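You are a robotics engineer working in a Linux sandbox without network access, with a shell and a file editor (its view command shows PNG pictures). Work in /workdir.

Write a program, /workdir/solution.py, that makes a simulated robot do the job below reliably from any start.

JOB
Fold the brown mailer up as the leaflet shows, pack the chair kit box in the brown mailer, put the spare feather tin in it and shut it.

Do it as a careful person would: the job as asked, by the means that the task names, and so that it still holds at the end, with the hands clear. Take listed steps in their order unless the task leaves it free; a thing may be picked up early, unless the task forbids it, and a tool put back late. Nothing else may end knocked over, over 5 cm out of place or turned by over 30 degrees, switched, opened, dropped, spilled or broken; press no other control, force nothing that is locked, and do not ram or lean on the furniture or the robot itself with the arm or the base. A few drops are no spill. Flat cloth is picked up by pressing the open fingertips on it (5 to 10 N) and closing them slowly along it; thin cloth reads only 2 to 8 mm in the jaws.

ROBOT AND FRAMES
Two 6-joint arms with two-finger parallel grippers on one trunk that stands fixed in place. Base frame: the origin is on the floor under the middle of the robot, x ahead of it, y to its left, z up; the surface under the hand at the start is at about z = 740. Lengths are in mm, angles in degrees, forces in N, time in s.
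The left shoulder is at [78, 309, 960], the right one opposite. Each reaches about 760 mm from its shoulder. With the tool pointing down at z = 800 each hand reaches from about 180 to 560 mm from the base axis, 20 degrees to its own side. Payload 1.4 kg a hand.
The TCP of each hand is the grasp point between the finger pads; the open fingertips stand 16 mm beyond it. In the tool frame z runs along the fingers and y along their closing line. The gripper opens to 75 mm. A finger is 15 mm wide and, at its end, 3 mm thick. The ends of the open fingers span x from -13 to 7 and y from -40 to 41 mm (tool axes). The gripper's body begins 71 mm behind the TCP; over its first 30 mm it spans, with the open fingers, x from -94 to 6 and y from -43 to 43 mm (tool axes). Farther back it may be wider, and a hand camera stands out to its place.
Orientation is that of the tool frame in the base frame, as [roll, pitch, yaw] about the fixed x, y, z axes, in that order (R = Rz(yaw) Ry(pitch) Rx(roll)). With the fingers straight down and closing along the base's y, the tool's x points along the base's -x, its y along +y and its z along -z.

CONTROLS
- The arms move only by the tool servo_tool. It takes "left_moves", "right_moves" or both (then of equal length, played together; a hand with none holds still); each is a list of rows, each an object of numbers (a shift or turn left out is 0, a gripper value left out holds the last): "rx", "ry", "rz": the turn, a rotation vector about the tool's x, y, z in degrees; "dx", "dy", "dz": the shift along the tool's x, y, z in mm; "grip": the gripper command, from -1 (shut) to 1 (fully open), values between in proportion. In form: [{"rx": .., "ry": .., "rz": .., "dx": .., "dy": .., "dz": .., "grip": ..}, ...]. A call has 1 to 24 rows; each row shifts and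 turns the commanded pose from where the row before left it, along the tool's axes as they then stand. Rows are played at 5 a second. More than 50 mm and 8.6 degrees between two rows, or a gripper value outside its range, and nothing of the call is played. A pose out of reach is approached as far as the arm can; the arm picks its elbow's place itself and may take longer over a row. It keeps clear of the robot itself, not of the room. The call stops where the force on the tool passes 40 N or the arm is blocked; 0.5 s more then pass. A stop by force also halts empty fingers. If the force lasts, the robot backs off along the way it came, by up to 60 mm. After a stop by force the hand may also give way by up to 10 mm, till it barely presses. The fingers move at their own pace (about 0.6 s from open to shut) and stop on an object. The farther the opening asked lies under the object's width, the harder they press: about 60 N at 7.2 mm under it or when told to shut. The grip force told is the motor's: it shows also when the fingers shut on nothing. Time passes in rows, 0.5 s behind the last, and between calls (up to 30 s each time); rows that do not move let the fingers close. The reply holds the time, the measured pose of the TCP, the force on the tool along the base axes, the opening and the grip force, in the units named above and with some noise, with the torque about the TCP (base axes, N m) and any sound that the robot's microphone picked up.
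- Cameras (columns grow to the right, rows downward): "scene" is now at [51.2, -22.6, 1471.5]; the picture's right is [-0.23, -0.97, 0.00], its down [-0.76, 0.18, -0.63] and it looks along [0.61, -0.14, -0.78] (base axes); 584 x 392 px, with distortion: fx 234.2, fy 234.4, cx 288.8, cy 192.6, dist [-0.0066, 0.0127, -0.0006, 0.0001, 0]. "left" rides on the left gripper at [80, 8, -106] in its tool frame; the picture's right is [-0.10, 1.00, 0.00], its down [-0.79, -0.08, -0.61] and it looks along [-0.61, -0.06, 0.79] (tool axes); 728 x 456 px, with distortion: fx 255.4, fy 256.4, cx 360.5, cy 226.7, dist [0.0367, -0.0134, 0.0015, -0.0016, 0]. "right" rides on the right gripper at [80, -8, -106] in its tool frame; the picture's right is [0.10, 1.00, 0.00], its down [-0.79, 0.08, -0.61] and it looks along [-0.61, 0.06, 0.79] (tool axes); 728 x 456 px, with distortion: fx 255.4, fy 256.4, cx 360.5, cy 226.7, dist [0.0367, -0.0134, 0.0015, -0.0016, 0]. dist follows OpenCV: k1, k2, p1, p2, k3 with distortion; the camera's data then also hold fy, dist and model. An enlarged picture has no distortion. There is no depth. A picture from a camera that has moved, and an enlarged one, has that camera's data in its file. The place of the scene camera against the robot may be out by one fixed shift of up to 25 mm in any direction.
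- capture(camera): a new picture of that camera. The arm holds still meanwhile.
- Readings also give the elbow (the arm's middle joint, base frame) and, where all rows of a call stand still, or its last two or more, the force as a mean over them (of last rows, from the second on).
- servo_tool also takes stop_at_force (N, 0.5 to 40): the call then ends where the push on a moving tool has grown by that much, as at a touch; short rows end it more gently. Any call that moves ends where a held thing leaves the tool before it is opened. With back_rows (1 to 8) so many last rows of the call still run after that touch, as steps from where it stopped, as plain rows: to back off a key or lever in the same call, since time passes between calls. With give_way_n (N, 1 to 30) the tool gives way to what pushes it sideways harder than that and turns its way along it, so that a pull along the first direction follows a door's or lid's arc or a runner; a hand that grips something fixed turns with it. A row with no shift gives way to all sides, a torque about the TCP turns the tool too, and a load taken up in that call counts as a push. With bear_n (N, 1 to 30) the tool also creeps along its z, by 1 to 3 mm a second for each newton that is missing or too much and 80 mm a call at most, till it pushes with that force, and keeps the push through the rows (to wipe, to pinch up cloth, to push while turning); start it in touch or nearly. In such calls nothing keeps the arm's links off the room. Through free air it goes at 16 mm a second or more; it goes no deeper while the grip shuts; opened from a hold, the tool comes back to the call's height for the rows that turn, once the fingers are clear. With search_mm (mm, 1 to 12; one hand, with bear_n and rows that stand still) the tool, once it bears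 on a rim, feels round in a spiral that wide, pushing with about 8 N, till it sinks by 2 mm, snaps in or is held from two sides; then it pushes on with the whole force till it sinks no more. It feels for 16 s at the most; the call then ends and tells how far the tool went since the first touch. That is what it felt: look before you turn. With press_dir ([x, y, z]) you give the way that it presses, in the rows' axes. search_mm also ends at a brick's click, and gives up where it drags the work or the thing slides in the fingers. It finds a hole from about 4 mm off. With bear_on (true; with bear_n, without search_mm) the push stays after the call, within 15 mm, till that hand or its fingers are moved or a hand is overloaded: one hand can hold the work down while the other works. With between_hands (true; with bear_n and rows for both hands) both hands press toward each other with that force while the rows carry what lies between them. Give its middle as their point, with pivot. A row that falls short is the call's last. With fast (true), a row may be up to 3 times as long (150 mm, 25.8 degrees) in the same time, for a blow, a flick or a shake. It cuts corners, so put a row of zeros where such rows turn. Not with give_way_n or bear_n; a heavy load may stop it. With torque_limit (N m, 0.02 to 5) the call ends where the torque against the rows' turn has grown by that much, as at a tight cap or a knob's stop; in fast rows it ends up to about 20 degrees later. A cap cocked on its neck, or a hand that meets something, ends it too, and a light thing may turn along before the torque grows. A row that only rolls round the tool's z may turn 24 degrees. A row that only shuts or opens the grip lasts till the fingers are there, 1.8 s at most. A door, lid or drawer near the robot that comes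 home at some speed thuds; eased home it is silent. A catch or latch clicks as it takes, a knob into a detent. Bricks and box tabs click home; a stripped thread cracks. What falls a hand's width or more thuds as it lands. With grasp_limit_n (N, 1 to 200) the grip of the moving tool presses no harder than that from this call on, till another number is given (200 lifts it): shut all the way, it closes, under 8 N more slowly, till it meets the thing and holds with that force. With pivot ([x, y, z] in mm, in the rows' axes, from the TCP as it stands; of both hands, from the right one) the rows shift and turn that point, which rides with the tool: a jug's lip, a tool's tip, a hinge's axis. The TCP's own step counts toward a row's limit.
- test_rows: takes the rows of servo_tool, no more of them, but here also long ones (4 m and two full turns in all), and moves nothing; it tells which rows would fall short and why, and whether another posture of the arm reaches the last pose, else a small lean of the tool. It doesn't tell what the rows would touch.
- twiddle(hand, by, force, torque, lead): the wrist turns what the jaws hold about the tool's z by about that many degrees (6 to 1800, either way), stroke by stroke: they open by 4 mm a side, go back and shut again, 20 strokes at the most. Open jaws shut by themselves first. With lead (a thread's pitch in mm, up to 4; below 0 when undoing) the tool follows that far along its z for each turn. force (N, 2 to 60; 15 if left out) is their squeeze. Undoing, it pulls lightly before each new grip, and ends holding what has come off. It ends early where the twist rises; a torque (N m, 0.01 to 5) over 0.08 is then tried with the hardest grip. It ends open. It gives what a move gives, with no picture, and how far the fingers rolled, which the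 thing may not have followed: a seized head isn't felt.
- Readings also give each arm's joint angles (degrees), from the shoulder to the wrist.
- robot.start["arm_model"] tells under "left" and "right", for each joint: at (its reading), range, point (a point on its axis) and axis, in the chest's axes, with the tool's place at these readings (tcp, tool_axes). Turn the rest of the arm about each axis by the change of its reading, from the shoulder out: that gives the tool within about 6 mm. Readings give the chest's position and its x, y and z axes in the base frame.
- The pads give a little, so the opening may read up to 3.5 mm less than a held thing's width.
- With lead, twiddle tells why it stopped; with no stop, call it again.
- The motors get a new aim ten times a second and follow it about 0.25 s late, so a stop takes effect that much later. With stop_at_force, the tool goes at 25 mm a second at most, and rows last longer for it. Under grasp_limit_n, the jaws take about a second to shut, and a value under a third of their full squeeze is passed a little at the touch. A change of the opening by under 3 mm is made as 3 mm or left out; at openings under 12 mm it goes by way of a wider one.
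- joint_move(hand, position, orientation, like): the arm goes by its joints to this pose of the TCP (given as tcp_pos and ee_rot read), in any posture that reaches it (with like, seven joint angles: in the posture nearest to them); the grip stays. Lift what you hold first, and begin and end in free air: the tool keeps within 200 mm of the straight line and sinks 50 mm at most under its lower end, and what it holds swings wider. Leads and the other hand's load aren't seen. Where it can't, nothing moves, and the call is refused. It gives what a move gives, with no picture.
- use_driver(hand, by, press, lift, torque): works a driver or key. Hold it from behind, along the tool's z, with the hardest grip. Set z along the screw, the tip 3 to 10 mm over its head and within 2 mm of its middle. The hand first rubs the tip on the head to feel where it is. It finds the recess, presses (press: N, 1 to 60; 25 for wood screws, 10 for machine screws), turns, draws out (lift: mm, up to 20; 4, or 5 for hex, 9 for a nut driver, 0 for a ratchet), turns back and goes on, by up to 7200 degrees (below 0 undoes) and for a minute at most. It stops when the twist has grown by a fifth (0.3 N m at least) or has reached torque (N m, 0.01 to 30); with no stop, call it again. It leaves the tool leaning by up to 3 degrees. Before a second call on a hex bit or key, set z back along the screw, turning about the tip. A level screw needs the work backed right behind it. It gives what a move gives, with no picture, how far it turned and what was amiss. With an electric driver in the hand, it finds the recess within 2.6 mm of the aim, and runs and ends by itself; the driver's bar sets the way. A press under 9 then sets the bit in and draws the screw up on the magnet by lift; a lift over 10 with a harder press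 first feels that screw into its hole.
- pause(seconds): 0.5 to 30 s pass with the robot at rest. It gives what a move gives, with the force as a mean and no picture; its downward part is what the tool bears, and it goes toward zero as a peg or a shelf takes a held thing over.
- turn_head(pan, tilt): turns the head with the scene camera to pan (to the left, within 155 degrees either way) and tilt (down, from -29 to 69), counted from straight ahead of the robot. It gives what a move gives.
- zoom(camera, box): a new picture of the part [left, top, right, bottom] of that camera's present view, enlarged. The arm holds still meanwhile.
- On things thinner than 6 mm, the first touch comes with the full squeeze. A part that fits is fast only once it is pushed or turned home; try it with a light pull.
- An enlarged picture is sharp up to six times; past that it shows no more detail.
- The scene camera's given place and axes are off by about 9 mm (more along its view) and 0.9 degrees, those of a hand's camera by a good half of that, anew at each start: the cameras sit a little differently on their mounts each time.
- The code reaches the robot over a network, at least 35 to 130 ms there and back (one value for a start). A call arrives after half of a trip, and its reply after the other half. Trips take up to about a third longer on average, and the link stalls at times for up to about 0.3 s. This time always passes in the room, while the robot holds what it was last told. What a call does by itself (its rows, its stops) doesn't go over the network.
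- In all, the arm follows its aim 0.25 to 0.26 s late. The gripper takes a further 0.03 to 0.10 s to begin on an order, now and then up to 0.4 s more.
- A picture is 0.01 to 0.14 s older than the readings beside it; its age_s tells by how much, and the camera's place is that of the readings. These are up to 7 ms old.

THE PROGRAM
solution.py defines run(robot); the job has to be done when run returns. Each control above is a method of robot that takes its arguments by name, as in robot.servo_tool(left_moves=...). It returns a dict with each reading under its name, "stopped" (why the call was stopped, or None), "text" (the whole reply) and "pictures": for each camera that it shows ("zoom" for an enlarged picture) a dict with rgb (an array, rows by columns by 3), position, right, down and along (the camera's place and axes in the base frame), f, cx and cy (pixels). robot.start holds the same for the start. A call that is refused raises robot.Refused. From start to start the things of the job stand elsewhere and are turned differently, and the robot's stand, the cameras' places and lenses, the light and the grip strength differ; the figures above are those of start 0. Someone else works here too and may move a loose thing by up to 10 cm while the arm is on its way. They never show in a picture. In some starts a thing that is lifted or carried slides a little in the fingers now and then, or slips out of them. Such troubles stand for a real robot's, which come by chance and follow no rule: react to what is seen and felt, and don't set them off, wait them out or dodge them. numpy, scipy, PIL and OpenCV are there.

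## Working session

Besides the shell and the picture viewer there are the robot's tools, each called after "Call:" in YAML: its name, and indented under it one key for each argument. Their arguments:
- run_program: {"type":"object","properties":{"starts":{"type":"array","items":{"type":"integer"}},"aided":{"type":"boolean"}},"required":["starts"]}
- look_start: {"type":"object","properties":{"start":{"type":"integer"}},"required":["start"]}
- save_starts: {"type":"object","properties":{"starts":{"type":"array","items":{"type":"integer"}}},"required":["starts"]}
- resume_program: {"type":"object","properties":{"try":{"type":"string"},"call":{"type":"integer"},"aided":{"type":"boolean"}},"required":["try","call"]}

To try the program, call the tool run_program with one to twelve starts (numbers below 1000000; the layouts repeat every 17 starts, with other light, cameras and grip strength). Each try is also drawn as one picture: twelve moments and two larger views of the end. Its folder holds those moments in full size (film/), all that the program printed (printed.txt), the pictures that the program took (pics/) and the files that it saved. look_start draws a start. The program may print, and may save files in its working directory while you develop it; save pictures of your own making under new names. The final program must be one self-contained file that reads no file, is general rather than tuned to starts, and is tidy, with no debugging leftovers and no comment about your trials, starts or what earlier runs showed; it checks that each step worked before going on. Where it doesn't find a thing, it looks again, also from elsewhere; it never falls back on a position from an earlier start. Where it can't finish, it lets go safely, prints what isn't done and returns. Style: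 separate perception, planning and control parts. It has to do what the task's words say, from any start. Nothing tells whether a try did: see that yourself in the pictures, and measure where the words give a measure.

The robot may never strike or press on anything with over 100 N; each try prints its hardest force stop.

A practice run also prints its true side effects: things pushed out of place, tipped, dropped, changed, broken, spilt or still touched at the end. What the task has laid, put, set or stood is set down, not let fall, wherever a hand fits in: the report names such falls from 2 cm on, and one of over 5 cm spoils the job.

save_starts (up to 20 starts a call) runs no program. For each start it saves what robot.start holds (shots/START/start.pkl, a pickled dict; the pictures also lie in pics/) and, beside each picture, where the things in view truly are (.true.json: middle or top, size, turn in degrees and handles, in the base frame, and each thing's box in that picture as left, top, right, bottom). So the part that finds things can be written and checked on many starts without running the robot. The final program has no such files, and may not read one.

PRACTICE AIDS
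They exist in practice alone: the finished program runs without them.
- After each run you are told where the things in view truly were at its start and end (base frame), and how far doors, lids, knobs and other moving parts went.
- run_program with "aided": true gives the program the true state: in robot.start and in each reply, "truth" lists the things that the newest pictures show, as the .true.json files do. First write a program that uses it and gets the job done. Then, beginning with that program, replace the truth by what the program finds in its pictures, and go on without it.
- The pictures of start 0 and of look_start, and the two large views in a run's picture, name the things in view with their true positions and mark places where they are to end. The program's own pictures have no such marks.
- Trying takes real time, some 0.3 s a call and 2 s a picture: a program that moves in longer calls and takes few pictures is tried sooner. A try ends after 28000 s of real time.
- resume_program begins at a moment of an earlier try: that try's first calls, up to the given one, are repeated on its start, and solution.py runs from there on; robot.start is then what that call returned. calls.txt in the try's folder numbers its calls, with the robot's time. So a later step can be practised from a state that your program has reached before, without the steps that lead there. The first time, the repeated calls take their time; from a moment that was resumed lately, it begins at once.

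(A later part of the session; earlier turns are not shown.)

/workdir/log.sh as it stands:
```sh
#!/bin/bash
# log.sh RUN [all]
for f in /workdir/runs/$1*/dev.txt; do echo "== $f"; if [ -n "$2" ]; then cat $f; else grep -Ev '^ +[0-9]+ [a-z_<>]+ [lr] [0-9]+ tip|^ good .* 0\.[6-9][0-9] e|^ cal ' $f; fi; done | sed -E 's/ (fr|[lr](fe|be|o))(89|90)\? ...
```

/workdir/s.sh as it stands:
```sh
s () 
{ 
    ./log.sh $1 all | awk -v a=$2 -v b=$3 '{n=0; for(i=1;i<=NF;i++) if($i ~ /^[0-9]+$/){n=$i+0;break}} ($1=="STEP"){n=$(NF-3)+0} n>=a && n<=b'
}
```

```bash
cd /workdir; ls runs/125_start123 runs/125_start123/film; cat runs/125_start123/printed.txt | tail -5; . s.sh; s 125_start123 318 360 | cut -c1-220
```

```text
runs/125_start123:
calls.txt
dev.txt
film
film.png
looks.pkl
pics
printed.txt
solution.py
states.pkl

runs/125_start123/film:
00_0s.png
01_33s.png
02_75s.png
03_113s.png
04_172s.png
05_251s.png
06_320s.png
07_452s.png
08_627s.png
09_782s.png
10_851s.png
11_905s.png
0 1 2 2 2 2 3 4 5 6 7 8 9 10 11 12 13 14 15 DONE []
 319 fold_wing r 12 tip [-7 -162 153] lead [2 -2 2] 0.5 F [-1 5 -2] w 0.0
 look 320 0.54:106/0.30:66/0.31:63 [353 -72 17] e[-1.2 -0.7 0.1] ba89 li-22? tu68? lt90(93) li90(86) lw101 rt90 ri90? rw100
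 321 let_go l 13 tip [-52 53 84] lead [1 -2 3] 0.2 F [-1 0 -1] w 29.6
 322 park l 2 tip [-51 79 147] lead [2 -1 5] 0.1 F [-1 1 -3] w 29.6
 323 park l 17 tip [31 624 244] lead [1 -1 -2] 0.3 F [-5 -4 -3] w 29.6
 324 park r 17 tip [-251 -383 244] lead [-2 -1 0] 0.5 F [-2 6 -4] w 0.0
 look 325 0.46:175 [354 -72 16] e[-0.4 -0.7 -0.2] ba90? li-24? tu69? lt90? li90? lw101? rt90 ri90 rw102
 take 326 ('right', 'side', -6, 20, 0)
 327 approach r 10 tip [-86 -112 88] lead [-1 0 1] 0.3 F [-4 -1 -0] w 40.0
 328 approach r 2 tip [-28 -101 92] lead [0 1 1] 0.2 F [-5 -0 -0] w 40.0
 look 329 0.45:149 [354 -72 16] e[-0.4 -0.7 -0.2] ba90 li-24 tu69 lt90(93) li90? lw101 rt90 ri90 rw102
 MOVED 330 chair kit box [360 -93 754] [7 4 12]
 MOVED 330 spare feather tin [334 -19 753] [23 10 9]
 330 take r 16 tip [21 -97 48] lead [-27 -3 -16] 6.0 F [-0 -0 5] w 9.0
 331 take r 8 tip [20 -98 47] lead [-26 -2 -15] 5.8 F [-1 0 5] w 9.0
 332 take r 4 tip [19 -99 45] lead [-44 -4 -28] 9.5 F [-4 0 13] w 9.0
 look 337 0.24:76/0.30:97/0.26:80/0.30:96/0.23:75 [367 -67 16] e[9.5 0.9 0.4] ba88 li-28(-16) tu69 lt90(93) li90(86) lw101? rt90 ri90 rw102(83)
 carry 337 [342 -54 17]
 MOVED 338 chair kit box [367 -89 766] [-28 7 1]
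 MOVED 338 spare feather tin [357 -9 762] [-29 7 1]
 338 carry r 6 tip [-19 -82 46] lead [-36 -4 -28] 8.2 F [-5 -2 17] w 9.0
 look 343 0.23:70/0.22:69/0.24:75/0.23:72/0.25:77 [339 -61 16] e[9.5 0.8 -0.1] ba89 li-33(-16) tu72(69) lt90(93) li90(86) lw100? rt90 ri90 rw102(85)
 MOVED 344 chair kit box [339 -82 767] [-4 -1 -13]
 MOVED 344 spare feather tin [328 -2 763] [-4 -1 -11]
 344 let_go r 17 tip [-35 -97 92] lead [1 0 1] 0.2 F [2 -1 -1] w 40.0
 345 park r 11 tip [-237 -403 244] lead [3 -1 0] 0.4 F [-1 5 -4] w 40.0
 look 346 0.38:110 [327 -63 16] e[-0.5 -1.4 0.1] ba93? li-27? tu73? lt90? li90? lw101? rt90 ri90 rw102
 348 approach l 18 tip [103 1 218] lead [2 -1 -2] 0.4 F [-8 10 -4] w 51.6
 look 349 0.37:119 [327 -63 16] e[-0.5 -1.4 0.1] ba93(89) li-27(-21) tu73(69) lt90(93) li90(86) lw101 rt90 ri90 rw102
 MOVED 351 chair kit box [335 -83 754] [-3 3 0]
 MOVED 351 spare feather tin [324 -3 752] [-2 4 0]
 MOVED 352 chair kit box [332 -80 754] [1 -2 0]
 352 shut_lid l 53 tip [-54 7 57] lead [-19 46 -49] 12.0 F [-2 3 17] w 75.1
 354 shut_lid l 13 tip [-61 1 130] lead [2 -1 1] 0.3 F [1 -5 -2] w 75.1
 355 park l 19 tip [43 609 242] lead [2 -2 0] 0.2 F [-2 -2 -1] w 75.1
 look 356 0.31:90/0.27:73/0.12:30 [327 -61 15] e[1.6 -0.2 -0.2] ba94? li85? tu88? lt90? li90? lw90? rt90 ri90 rw90(100)
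END 356 904.4 real 1131 [327 -61 15] e[1.6 -0.2 -0.2] ba94? li85? tu88? lt90? li90? lw90? rt90 ri90 rw90(100)
```

```bash
cd /workdir; cat src/e_job.py src/d_move.py
```

```text
# ======================================================================================
# The job
# ======================================================================================

# A step's done is asked strictly while it has tries left, and leniently after that. Its outcomes are the hinge
# angles that it may leave behind when it is broken off.
Step = namedtuple('Step', 'title action done tries outcomes', defaults=((),))
SHUT = {'lid': 91, 'tuck': 88, ('wing', 1): 90, ('wing', -1): 90}


def half_rolled(s):
    return {(part, s): 52 for part in SIDE_PARTS}


class Job:
    def __init__(self, robot):
        self.rig = Rig(robot)
        self.eyes = Eyes(robot, self.rig)
        self.hands, self.tries = None, Counter()
        self.stalled, self.clicks_before, self.laid = False, {}, set()

    def angle(self, name):
        return self.eyes.angles.get(name, 0)

    def is_shut(self, lenient=False):
        return self.angle('back') + self.angle('lid') > 172 - 4 * lenient

    def is_packed(self, name, lenient):
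        packed = self.eyes.packed
        return name in packed and (lenient or name in self.laid and abs(packed[name][1] - slot_for(name, packed)[1]) < 4)

    def has_clicked(self, s):
        return self.rig.clicks > self.clicks_before.get(s, np.inf)

    def steps(self):
        def hinge(title, action, name, angle, tries, overtaken=self.is_shut):
            outcomes = [{name: share * angle} for share in (0.35, 0.7, 1.15)] + [RAISED_BACK] * (name == 'back')
            return Step(title, action, lambda lenient: self.angle(name) >= angle - 10 * lenient or overtaken(), tries, outcomes)
        steps = [Step(f'calibrate the {hand} hand', lambda hand=hand: self.hands.calibrate(hand),
                      lambda lenient, hand=hand: self.rig.calibrations[hand].fitted, 3) for hand in SIDE]
        steps += [hinge('fold the front wall up', self.fold_front_wall, 'front', 58, 20, lambda: self.angle('back') > 20),
                  hinge('fold the back wall up', self.fold_back_wall, 'back', 78, 5, lambda: self.angle(('front ear', -1)) > 40)]
        for side in ('right', 'left'):
            s = SIDE[side]
            steps += [hinge(f'fold the {side} {ear} in', partial(self.fold_ear, (ear, s)), (ear, s), 72, 5) for ear in ('front ear', 'back ear')]
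            steps += [Step(f'lock the {side} wall', partial(self.fold_side, s),
                           lambda lenient, s=s: is_locked(self.eyes.angles, s) and (lenient or self.has_clicked(s)),
                           5, [locked_side(s), half_rolled(s)])]
        steps += [hinge('crease the tuck flap', self.fold_tuck, 'tuck', 52, 4)]
        steps += [Step(f'pack the {name}', partial(self.pack, name), partial(self.is_packed, name), 5) for name in ('kit', 'tin')]
        steps += [hinge(f'fold the {side} wing in', partial(self.fold_wing, s), ('wing', s), 90, 4) for side, s in SIDE.items()]
        return steps + [Step('shut the lid', self.shut_lid, self.is_shut, 4, [{'lid': 20}, {'lid': 55}, SHUT])]

    def todo(self):
        return [step for step in self.steps() if not step.done(self.tries[step.title] >= step.tries)]

    def attempt(self, step):
        self.tries[step.title] += 1
        try:
            step.action()
        except Trouble as trouble:
            print(f'Trouble in the step "{step.title}": {trouble}')
            if isinstance(trouble, TooNear):
                self.hands.planner.shy_from_body()
            self.hands.recover(step.outcomes)

    def work(self):
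        """Always takes on the first step that is not, or no longer, done."""
        while (todo := self.todo()) and self.tries[todo[0].title] < todo[0].tries:
            self.attempt(todo[0])

    def survey(self):
        for hand in SIDE:
            self.rig.stow(hand)
        for pan, tilt in ((0, 60), (-8, 55), (8, 64), (-25, 55), (20, 50)):
            with suppress(Trouble):
                self.eyes.survey(pan, tilt)
                self.hands = Hands(self.rig, self.eyes)
                return
        raise Trouble('the mailer, the leaflet, the kit box and the tin were not all found')

    # ------------------------------------------------------------ the walls

    def fold_front_wall(self):
        stance = self.hands.place_blank()
        before = self.angle('front')
        bend = self.crack_front_wall(stance) if before < 13 + 12 * self.stalled else self.roll_front_wall(stance)
        self.eyes.angles['front'] = 0.55 * bend
        if bend > 100:
            self.hands.park(stance.hand)
        self.eyes.look({'front': 22}, [{}, {'front': before}])
        self.hands.planner.slipped[stance.manner] += self.angle('front') < max(before + 2, 13)
        self.stalled = self.angle('front') < before + 2 and not self.stalled

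    def crack_front_wall(self, stance):
        hand, stand = stance.hand, crack_stand(stance)
        self.hands.approach(hand, shifted(stand, 40 * Z))
        for lean, seconds in ((22, 0.5), (stance.lean, 3)):
            self.hands.move(hand, touch_down(stand), 7)
            self.rig.grip(hand, WALL + np.repeat([1.8, -1.4, -4.6], 2), grasp_limit_n=28)
            keys = crack_keys(stance, self.rig.grip(hand, [0] * 2, grasp_limit_n=10), lean)
            self.hands.move(hand, keys, 8, 3, pinching=True)
            self.rig.pause(seconds)
            self.rig.grip(hand, [stand.width] * 2)
            self.hands.move(hand, [shifted(stand, 8 * Z)])
        self.hands.move(hand, [shifted(stand, 70 * Z)], 25)
        return stance.lean + 4

    def roll_front_wall(self, stance):
        hand, (stand, stroke) = stance.hand, fold_keys(stance, self.angle('front'))
        self.hands.approach(hand, shifted(stand, 70 * Z))
        self.hands.move(hand, touch_down(stand) + stroke, 8, 4.5, pinching=True, grasp_limit_n=10)
        self.rig.pause(4)
        free = opened(stroke[-1], 75)
        self.hands.move(hand, [stroke[-1], free._replace(force=-6 * Z), shifted(free, 3 * Z), shifted(free, 55 * Z),
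                               shifted(opened(stand, 75), 85 * Z)], 18, pinching=True)
        return stroke[-1].card['front']

    def press_on(self, key):
        self.hands.go_to('left', shifted(key, 45 * Z))
        self.hands.move('left', touch_down(key), 9)

    def lift_off(self, key):
        self.hands.move('left', [shifted(key, -3 * Z), shifted(key, 5 * Z), shifted(key, 85 * Z)], 16)

    def lever_under_lid(self):
        """The left hand tilts the blank by its front wall, so that the right one can get under the lid and raise it."""
        hands, entry = self.hands, rod_entry()
        hands.approach('right', entry[0])
        hands.move_hold([LIFT_CLAMP.key, LIFTED], 14, 4)
        hands.move('right', entry, 15)
        hands.move_hold([shifted(LIFT_CLAMP.key, vec(-3, 0, 3))], 12, 4)
        hands.let_go()
        self.eyes.look({'back': 10, 'front': 15}, [{'back': 4}], 20, hidden=True)
        self.press_on(BASE_HOLD)
        hands.move('right', [rod_key(*row) for row in ROD[:5]] + [rod_at(91)], 16)
        self.rig.pause(4)
        hands.move('right', [rod_at(angle) for angle in (80, 65, 50, 30)], 20)
        self.lift_off(BASE_HOLD)
        self.eyes.look({'back': 12, 'front': 10}, [{'back': 44}, {'back': 0}], 30)
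        if self.angle('back') < 20:
            raise Trouble('the finger missed the lid')

    def fold_back_wall(self):
        hands = self.hands
        hands.prepare(STAGES['back'])
        if self.angle('back') < 25:
            self.lever_under_lid()
        else:
            hands.let_go()
            behind = rod_at(max(self.angle('back') - 15, 20))
            hands.approach('right', drawn_back(behind, 90))
            hands.move('right', [behind], 15)
        self.press_on(FLAP_HOLD)
        hands.move('right', [rod_key(*row) for row in ROD if row[0] > self.angle('back')], 14)
        hands.move('right', overbend_keys(), 8)
        self.rig.pause(7)
        hands.move('right', overbend_keys(((160, 66, 0), (140, 85, 0))) + [rod_at(angle) for angle in (120, 108, 95, 80, 72)]
                   + [drawn_back(rod_at(72), 90)], 22)
        self.lift_off(FLAP_HOLD)
        self.eyes.angles.update(RAISED_BACK)
        hands.park('left', 'right')
        self.eyes.look({}, [{'front': 60}, {'front': 30}, {'back': 55}], 20, spring=18)

    def fold_ear(self, name):
        hands, hand = self.hands, STAGES[name].hand
        hands.prepare(STAGES[name])
        stroke = ear_keys(name, self.eyes.angles)
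        hands.approach(hand, drawn_back(stroke[0], 30))
        hands.move(hand, stroke, 10)
        self.rig.pause(5)
        back = [eased(key) for key in ear_keys(name, {**self.eyes.angles, name: 50})[-2:0:-1]]
        hands.move(hand, back + [drawn_back(back[-1], 70)], 15)
        self.eyes.angles[name] = 86
        hands.park(hand)
        self.eyes.look({name: 25}, [{}, {name: 45}, {name: 0}])

    def set_back_wall_upright(self):
        keys = upright_keys(self.angle('back'))
        self.hands.approach('right', drawn_back(keys[0], 30))
        self.hands.move('right', keys, 6)
        self.rig.pause(1)
        behind = upright_keys(96)[0]
        self.hands.move('right', [behind, drawn_back(behind, 45)])
        self.eyes.look({}, [{'back': 92}, {}])

    def roll_side_flap(self, s):
        hands, stage, entry = self.hands, STAGES['inner', s], flap_entry(s)
        if s < 0 and self.angle('back') < 87:
            self.set_back_wall_upright()
        hands.approach(stage.hand, entry[0])
        hands.move_hold([flap_lift(stage.clamp, s)], 5, 1)
        hands.move(stage.hand, entry, 9)
        hands.move_hold([stage.clamp.key, pinned(stage.clamp.key)], 4)
        self.eyes.look({('outer', s): 8})
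        self.clicks_before[s] = self.rig.clicks
        hands.move(stage.hand, roll_keys(s), 9, pinching=True, grasp_limit_n=15)

    def press_tab_home(self, hand, seat):
        self.hands.go_to(hand, shifted(seat, 25 * Z))
        self.hands.move(hand, [shifted(seat, 25 * Z)] + touch_down(seat), 5)
        self.rig.pause(2)
        self.hands.move(hand, [shifted(seat, 3 * Z), shifted(seat, 30 * Z)])

    def fold_side(self, s):
        hands, hand, (reach, _, off, clear) = self.hands, STAGES['inner', s].hand, lock_keys(s)
        hands.prepare(STAGES['inner', s])
        if is_locked(self.eyes.angles, s):
            reach[0] = opened(reach[0], 45)
            hands.approach(hand, shifted(reach[0], 60 * Z))
        else:
            self.roll_side_flap(s)
        for roll in (22, 28, 16):
            hands.move(hand, reach, 4, pinching=True, grasp_limit_n=60)
            self.rig.grip(hand, [0] * 3, pinching=True, grasp_limit_n=22)
            hands.move(hand, lock_keys(s, roll)[1], 8, 2, pinching=True)
            hands.move(hand, [off], 12, 4, pinching=True)
            if self.has_clicked(s):
                break
            reach = reach[-3:]
        hands.move(hand, [clear])
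        if self.has_clicked(s):
            self.press_tab_home(hand, seat_key(s))
        hands.park(hand)
        self.eyes.look({('wing', s): 20, **dict.fromkeys(half_rolled(s), 12)}, [locked_side(s), half_rolled(s), {}])

    # ------------------------------------------------------------ the goods and the lid

    def fold_tuck(self):
        hands = self.hands
        hands.prepare(STAGES['tuck'])
        astride = opened(tuck_key(self.eyes.angles), 40)
        hands.approach('left', drawn_back(astride, 60))
        hands.move('left', [astride], 15)
        if self.rig.grip('left', [0] * 5, grasp_limit_n=30) < 1:
            raise Trouble('the fingers missed the tuck flap')
        hands.move('left', [key for key in tuck_keys() if key.card['tuck'] > self.angle('tuck')])
        self.rig.pause(4)
        back = tuck_keys(((-52, 110), (-35, 80)))
        hands.move('left', back)
        self.rig.grip('left', [45] * 3)
        hands.move('left', [drawn_back(opened(back[-1], 45), 70)], 20)
        self.eyes.look({'lid': 15, 'tuck': 22}, [{'lid': -24, 'tuck': 72}])

    def pack(self, name):
        hands, eyes = self.hands, self.eyes
        self.laid.discard(name)
        hands.prepare(STAGES['pack'], name)
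        hands.stand_clear()
        ways = packing_ways(slot_for(name, eyes.packed), name in eyes.packed)
        try:
            hands.transfer(name, [(apply(on_table(eyes.spot), way), eyes.spot[2] - 90) for way in ways])
            self.laid.add(name)
        except NoWay:
            if name not in eyes.packed:
                hands.set_aside(name)

    def fold_wing(self, s):
        hands, name = self.hands, ('wing', s)
        hand = STAGES[name].hand
        hands.prepare(STAGES[name])
        stroke = wing_keys(s, self.eyes.angles)
        hands.approach(hand, shifted(stroke[0], s * 38 * Y))
        hands.move(hand, stroke, 10)
        self.rig.pause(4)
        back = [eased(key) for key in wing_keys(s, {**self.eyes.angles, name: 70})[-2:0:-1]]
        hands.move(hand, back + [shifted(drawn_back(back[-1], 60), s * 20 * Y)], 15)
        self.eyes.look({name: 6, 'lid': 12, 'tuck': 10}, [{name: 101}, {name: 55}, {}])

    def shut_lid(self):
        hands = self.hands
        hands.prepare(STAGES['lid'])
        stroke = shut_keys(self.eyes.angles)
        hands.approach('left', shifted(stroke[0], 35 * Z))
        hands.move('left', stroke, 7, 4, pinching=True, grasp_limit_n=15)
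        self.rig.pause(4)
        hands.move('left', [shifted(stroke[-1], 5 * Z), shifted(stroke[-1], 70 * Z)], 10)
        self.eyes.angles.update(SHUT)
        hands.park('left')
        self.eyes.look({'lid': 15}, [{}, {'lid': 55}, {'lid': 20}])


def run(robot):
    job = Job(robot)
    try:
        job.survey()
        job.work()
    except (Trouble, robot.Refused) as trouble:
        print('Giving up:', trouble)
    if job.hands:
        with suppress(Trouble, robot.Refused):
            job.hands.let_go()
            job.hands.park(*SIDE)
    todo = job.todo()
    print('Not done: ' + '; '.join(step.title for step in todo) if todo else 'The mailer is folded, packed and shut.')


# ======================================================================================
# Control
# ======================================================================================

Aim = namedtuple('Aim', 'p R opening')


def row_between(a, b):
    values = np.r_[a.R.T @ (b.p - a.p), rvec(a.R.T @ b.R), np.clip(b.opening / 37.5 - 1, -1, 1)]
    return dict(zip(('dx', 'dy', 'dz', 'rx', 'ry', 'rz', 'grip'), values.tolist()))


def straight(a, b, step, degrees):
    n = steps_needed(a, b, step, degrees)
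    return [Aim(*between(a, b, k / n), a.opening + (b.opening - a.opening) * k / n) for k in range(1, n + 1)]


class Rig:
    """Turns keys into rows. Rows are relative, so it keeps what each hand was last told."""

    def __init__(self, robot):
        self.robot, self.reading, self.clicks, self.adrift = robot, robot.start, 0, set()
        self.calibrations = {hand: Calibration(hand) for hand in SIDE}
        self.aims = {hand: Aim(*self.pose(hand), self.width(hand)) for hand in SIDE}
< truncated lines 324-375 >
        for key in spread(list(keys), step, degrees):
            q = np.clip(joint_aim(self.calibrations[hand], key)[1], *JOINT_RANGE.T)
            aim = Aim(*forward(hand, q)[:2], asked_opening(key))
            aims += straight(aims[-1], aim, 1.4 * step, 1.4 * degrees)
        self.play(hand, aims[1:], **options)

    def grip(self, hand, openings, **options):
        self.play(hand, [self.aims[hand]._replace(opening=opening) for opening in openings], **options)
        return self.width(hand)

    def travel(self, hand, route, opening):
        """Along straight lines in joint space, through free air, where the hand has to end up as it is told."""
        for goal in route:
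            if hand in self.adrift:
                self.anchor(hand)
            start = solve(hand, self.aims[hand][:2])
            p, R = forward(hand, np.linspace(start, goal, 51))[:2]
            pace = max(norm(np.diff(p, axis=0)).max() / 46, norm(rvec(tr(R[:-1]) @ R[1:])).max() / 8.2)
            p, R = forward(hand, np.linspace(start, goal, int(50 * pace) + 2)[1:])[:2]
            self.play(hand, [Aim(*pose, opening) for pose in zip(p, R)])
        if hand in self.adrift or steps_needed(self.pose(hand), self.aims[hand], 10, 3) > 1:
            self.anchor(hand)

    def anchor(self, hand):
        """After a stop or a shortfall it is not exactly known what the hand was told; a joint move settles that."""
        p, R, _ = self.aims[hand]
        with suppress(self.robot.Refused):
            self.note(self.robot.joint_move(hand=hand, position=p.tolist(), like=list(self.reading[hand + '_joint angles']),
                                            orientation=Rotation.from_matrix(R).as_euler('xyz', degrees=True).tolist()))
            self.adrift.discard(hand)

    def stow(self, hand):
        """From the start, before anything is known of the room: towards the shoulder, then out of the camera's view."""
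        (p, R), centre = self.pose(hand), shoulder(hand)
        out = (p - centre) * [1, 1, 0]
        near = centre + out * min(1, 270 / norm(out)) + (max(p[2], 990) - centre[2]) * Z
        self.travel(hand, [solve(hand, (near, R)), PARKED[hand]], 75)

    def back_off(self, hand):
        """Out of whatever touch the hand is in: the load off, the fingers a little wider, and back the way they point."""
        p, R = self.pose(hand)
        width = self.width(hand)
        opening = min(75, width + 22) if width > 1 else 0
        aims = straight(self.aims[hand], Aim(p, R, self.aims[hand].opening), 12, 5) + [Aim(p, R, opening)] * 4
        self.play(hand, aims + straight(aims[-1], Aim(p - 60 * R[:, 2] + 15 * Z, R, opening), 15, 5), pinching=True)


Hold = namedtuple('Hold', 'clamp spot angles')


class Hands:
    """What all steps need: ways through free air, a hold on the mailer, and putting it and the goods where they suit."""

    def __init__(self, rig, eyes):
        self.rig, self.eyes = rig, eyes
        self.planner = Planner(rig.calibrations, eyes.room)
        self.random = np.random.default_rng(0)
        self.hold, self.missed_at = None, np.inf

    def move(self, hand, keys, *pace, **options):
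        """Through keys of the mailer's frame."""
        self.rig.move(hand, [placed(key, self.eyes.spot) for key in keys], *pace, **options)

    def move_hold(self, keys, *pace):
        self.rig.move(self.hold.clamp.hand, [placed(key, self.hold.spot) for key in keys], *pace)

    def space(self, hand, but=None):
        goods = [name for name in self.eyes.room.goods if name != but]
        return Space(self.planner, hand, self.eyes.spot, self.eyes.angles, self.rig.shape(OTHER[hand]), goods)

    def go(self, hand, q, opening):
        start = solve(hand, self.rig.aims[hand][:2])
        self.rig.travel(hand, self.space(hand).route(start, q, max(opening, self.rig.width(hand)), self.random), opening)

    def go_to(self, hand, key):
        self.go(hand, joint_aim(self.rig.calibrations[hand], placed(key, self.eyes.spot))[0], key.width)

    def approach(self, hand, key):
        """Goes to a key; a mailer that no hand holds is then checked to be still in its place."""
        spot = self.eyes.spot
        self.go_to(hand, key)
        if not self.hold:
            self.eyes.look()
            if apart(spot, self.eyes.spot) > 14:
                raise Trouble('the mailer has moved')

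    def parked(self, hand):
        return np.abs(solve(hand, self.rig.aims[hand][:2]) - PARKED[hand]).max() < 4

    def park(self, *hands):
        for hand in hands:
            if not self.parked(hand):
                self.go(hand, PARKED[hand], self.rig.aims[hand].opening)

    def calibrate(self, hand):
        spot, sightings = self.eyes.spot, []
        for q in self.planner.viewpoints(hand, self.eyes.mounts[hand], spot, self.random):
            if len(sightings) < SIGHTINGS:
                self.go(hand, q, 75)
                with suppress(Trouble):
                    sightings.append(self.eyes.sighting(hand))
        self.park(hand)
        self.eyes.look()
        if apart(spot, self.eyes.spot) > 6 or len(sightings) < SIGHTINGS - 3:
            raise Trouble('the blank has moved, or was seen too seldom')
        agreeing = [s for s, misfit in zip(sightings, fit_calibration(hand, sightings)[1]) if misfit < 3]
        if len(agreeing) < SIGHTINGS - 3:
            raise Trouble('the sightings disagree')
        self.rig.calibrations[hand] = fit_calibration(hand, agreeing)[0]
        self.centre_world()

    def centre_world(self):
        """Shifts the world frame onto the frame of the arms, in which the working places are given."""
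        fitted = [calibration for calibration in self.rig.calibrations.values() if calibration.fitted]
        shift = np.mean([calibration.values[4, :3] for calibration in fitted], 0) * [-1, -1, 0]
        self.rig.calibrations.update({calibration.hand: calibration.shifted(shift) for calibration in fitted})
        self.eyes.shift_world(shift)

    # ------------------------------------------------------------ holding and moving the mailer

    def let_go(self):
        if self.hold:
            above, astride = clamp_entry(self.hold.clamp, self.hold.angles)
            self.move_hold([self.hold.clamp.key, astride, above], 14)
            if not any(is_locked(self.eyes.angles, s) for s in (1, -1)):
                self.eyes.angles['front'] = self.hold.angles['front']
            self.hold = None

    def stand_clear(self):
        """Both hands away from the table, and a new look at all that is on it."""
        if not all(map(self.parked, SIDE)):
            self.let_go()
            self.park(*SIDE)
            self.eyes.look(spring=10)
            self.eyes.look_at_goods(list(self.eyes.room.goods))

    def take(self, clamp):
        if self.hold and self.hold.clamp == clamp:
            return
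        self.stand_clear()
        above, astride = clamp_entry(clamp, self.eyes.angles)
        self.approach(clamp.hand, above)
        self.hold = Hold(clamp, self.eyes.spot, dict(self.eyes.angles))
        self.move(clamp.hand, [above, astride, clamp.key], 14, grasp_limit_n=40)
        if not 1 < self.rig.grip(clamp.hand, [clamp.key.width + 13] * 4 + [0] * 4) < clamp.key.width + 5:
            raise Trouble('the fingers missed the wall')
        self.move_hold([pinned(clamp.key)], 5)
        if clamp.wall == 'front':
            self.eyes.angles['front'] = 90
        self.eyes.look()

    def carry(self, end):
        """Takes the held mailer to a spot, just off the table."""
        key, start = self.hold.clamp.key, self.hold.spot
        goal = start + end - self.eyes.spot
        way = [placed(shifted(key, 10 * Z), spot) for spot in np.linspace(start, goal, int(apart(start, goal) / 20) + 2)]
        self.rig.move(self.hold.clamp.hand, [placed(key, start)] + way + [placed(k, goal) for k in (key, pinned(key))], 20, 4)
        self.hold, self.eyes.spot = self.hold._replace(spot=goal), end
        self.eyes.look({name: reach for name, reach in springy(self.eyes.angles, 6).items() if name != 'front'})

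    def prepare(self, stage, but=None):
        """Puts the mailer where the stage has room, the goods (but one) out of its way, and the holding hand in its place."""
        planner, best, carried = self.planner, self.planner.best_spot(stage), 0
        for _ in range(9):
            spot, shape, held = self.eyes.spot, self.eyes.angles, self.hold and self.hold.clamp
            clamp, end = None, spot
            if not planner.will_do(stage, spot, best, carried):
                locked = [side_clamp('right')] if is_locked(shape, -1) else []
                clamp, end = planner.carries([c for c in (held, stage.clamp) if c] + locked + FRONT_CLAMPS, shape, spot, best)[0]
            goods = planner.in_the_way(lambda names: planner.margin(stage, best if clamp else spot, set(names) - {but}))
            if clamp:
                goods += planner.in_the_way(lambda names: planner.leg_margin(clamp.hand, [clamp.key], shape, spot, end, names))
            if goods:
                self.set_aside(goods[0])
            elif clamp:
                self.take(clamp)
                self.park(OTHER[clamp.hand])
                self.carry(end)
                carried += end is best
            elif held == stage.clamp:
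                return
            elif stage.clamp:
                self.take(stage.clamp)
            else:
                self.stand_clear()
        raise Trouble('the mailer could not be put in place')

    def place_blank(self):
        """Slides the flat blank under two fingertips till a hand can get at its front wall; gives the stance for that."""
        planner = self.planner
        for tried in range(10):
            spot, shape = self.eyes.spot, self.eyes.angles
            stance, goal = planner.front_wall_place(spot, 5 - tried)
            goods = planner.in_the_way(lambda names: planner.margin(front_wall_stage(stance), goal, names))
            distance = norm(goal - spot)
            if distance > 0:
                way = (goal - spot) / distance
                end = spot + way * (min(distance, 90) + DRAG_LAG)
                hand, key = planner.drag(shape, spot, end)
                goods += planner.in_the_way(lambda names: planner.leg_margin(hand, [key], shape, spot, end, names))
            if goods:
                self.set_aside(goods[0])
            elif distance == 0:
                self.park(OTHER[stance.hand])
                return stance
            else:
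                self.park(OTHER[hand])
                self.approach(hand, shifted(key, 30 * Z))
                pull = [placed(key, at)._replace(force=key.force + 3 * way) for at in (self.eyes.spot, end)]
                lift = [placed(k, end) for k in (key, shifted(key, 3 * Z), shifted(key, 60 * Z))]
                self.rig.move(hand, [placed(k, self.eyes.spot) for k in touch_down(key)] + pull + lift, 9)
                self.eyes.spot = end - way * DRAG_LAG
                self.eyes.look(reach=40)
        raise Trouble('the blank could not be slid into place')

    # ------------------------------------------------------------ the goods

    def way_out(self):
        """Up from the mailer's floor to where the open hand is in front of the tuck flap's edge."""
        return rot(Z, self.eyes.spot[2]) @ (-20, 0, 85)

    def pick_up(self, name, ends):
        """Grasps a good with the left hand; gives the keys that take it on to the best of these ends.

        The hand's camera has the last word on where the good is, unless the scene camera finds it again where that missed it.
        """
        eyes = self.eyes
        point, yaw = eyes.good_place(name)
        opening, rise = (RELEASE + 2, self.way_out()) if name in eyes.packed else (75, 70 * Z)
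        above, *keys = self.space('left', name).carry(name, point, yaw, opening, rise, ends)
        self.go('left', joint_aim(self.rig.calibrations['left'], opened(above, opening))[0], opening)
        seen = eyes.good_near(eyes.hand_view('left')[0], name, point, 14)
        if seen is None and norm(point - self.missed_at) < 5:
            seen = vec(*point[:2], yaw)
        self.missed_at = point if seen is None else np.inf
        turned = 0 if seen is None or name == 'tin' else wrap(seen[2] - yaw, 180)
        if seen is None or abs(turned) > 12:
            raise Trouble(f'the {name} is not where it was')
        grasp, lift = (tipped(key, rot(Z, turned), point, (seen - point) * [1, 1, 0]) for key in keys[:2])
        self.rig.move('left', [shifted(opened(grasp, opening), 35 * Z), opened(grasp, opening)], 14)
        eyes.packed.pop(name, None)
        eyes.room.goods[name] = seen
        if abs(self.rig.grip('left', [0] * 6, grasp_limit_n=GRIP_FORCE[name]) - SIZES[name][1] + 1) > 4:
            raise Trouble(f'the {name} is not in the fingers')
        return [lift] + keys[2:]

    def transfer(self, name, ends):
        """Takes a good to the best of these ends, sets it down there and looks where it has come to lie."""
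        *way, last = self.pick_up(name, ends)
        self.rig.move('left', way + [shifted(last, 18 * Z)], 20)
        self.rig.move('left', [last], 4)
        self.rig.grip('left', [RELEASE] * 3)
        self.rig.move('left', [shifted(opened(last, RELEASE), rise) for rise in (35 * Z, self.way_out())], 15)
        self.eyes.room.goods[name] = vec(*last.p[:2], np.degrees(np.arctan2(*last.R[1::-1, 0])))
        self.stand_clear()

    def set_aside(self, name):
        """The kit box needs the most room, so it goes first if it has to go at all."""
        self.stand_clear()
        stage = STAGES['inner', 1]
        if 'kit' in self.planner.in_the_way(partial(self.planner.margin, stage, self.planner.best_spot(stage))):
            name = 'kit'
        self.transfer(name, [([point + 30 * Z, point - 2 * Z], None) for point in self.planner.parking_places(name)])
        self.planner.parked.add(name)

    def recover(self, outcomes):
        """Frees both hands and looks at everything anew, with guesses at what came of the step."""
        for last in (False, False, True):
            self.free_hands()
            with suppress(Trouble):
                self.eyes.look({}, [{}, *outcomes], spring=40)
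            with suppress(() if last else Trouble):
                self.park(*SIDE)
                self.eyes.look({}, [{}, *outcomes], spring=40)
                self.eyes.look_at_goods(list(self.eyes.room.goods))
                return

    def free_hands(self):
        """The working hand first, then the one that holds."""
        holder = self.hold and self.hold.clamp.hand
        for hand in sorted(SIDE, key=lambda hand: hand == holder):
            with suppress(Trouble):
                if hand == holder:
                    self.let_go()
                elif not self.parked(hand):
                    self.rig.back_off(hand)
        if self.hold:
            self.hold = None
            with suppress(Trouble):
                self.rig.back_off(holder)
```

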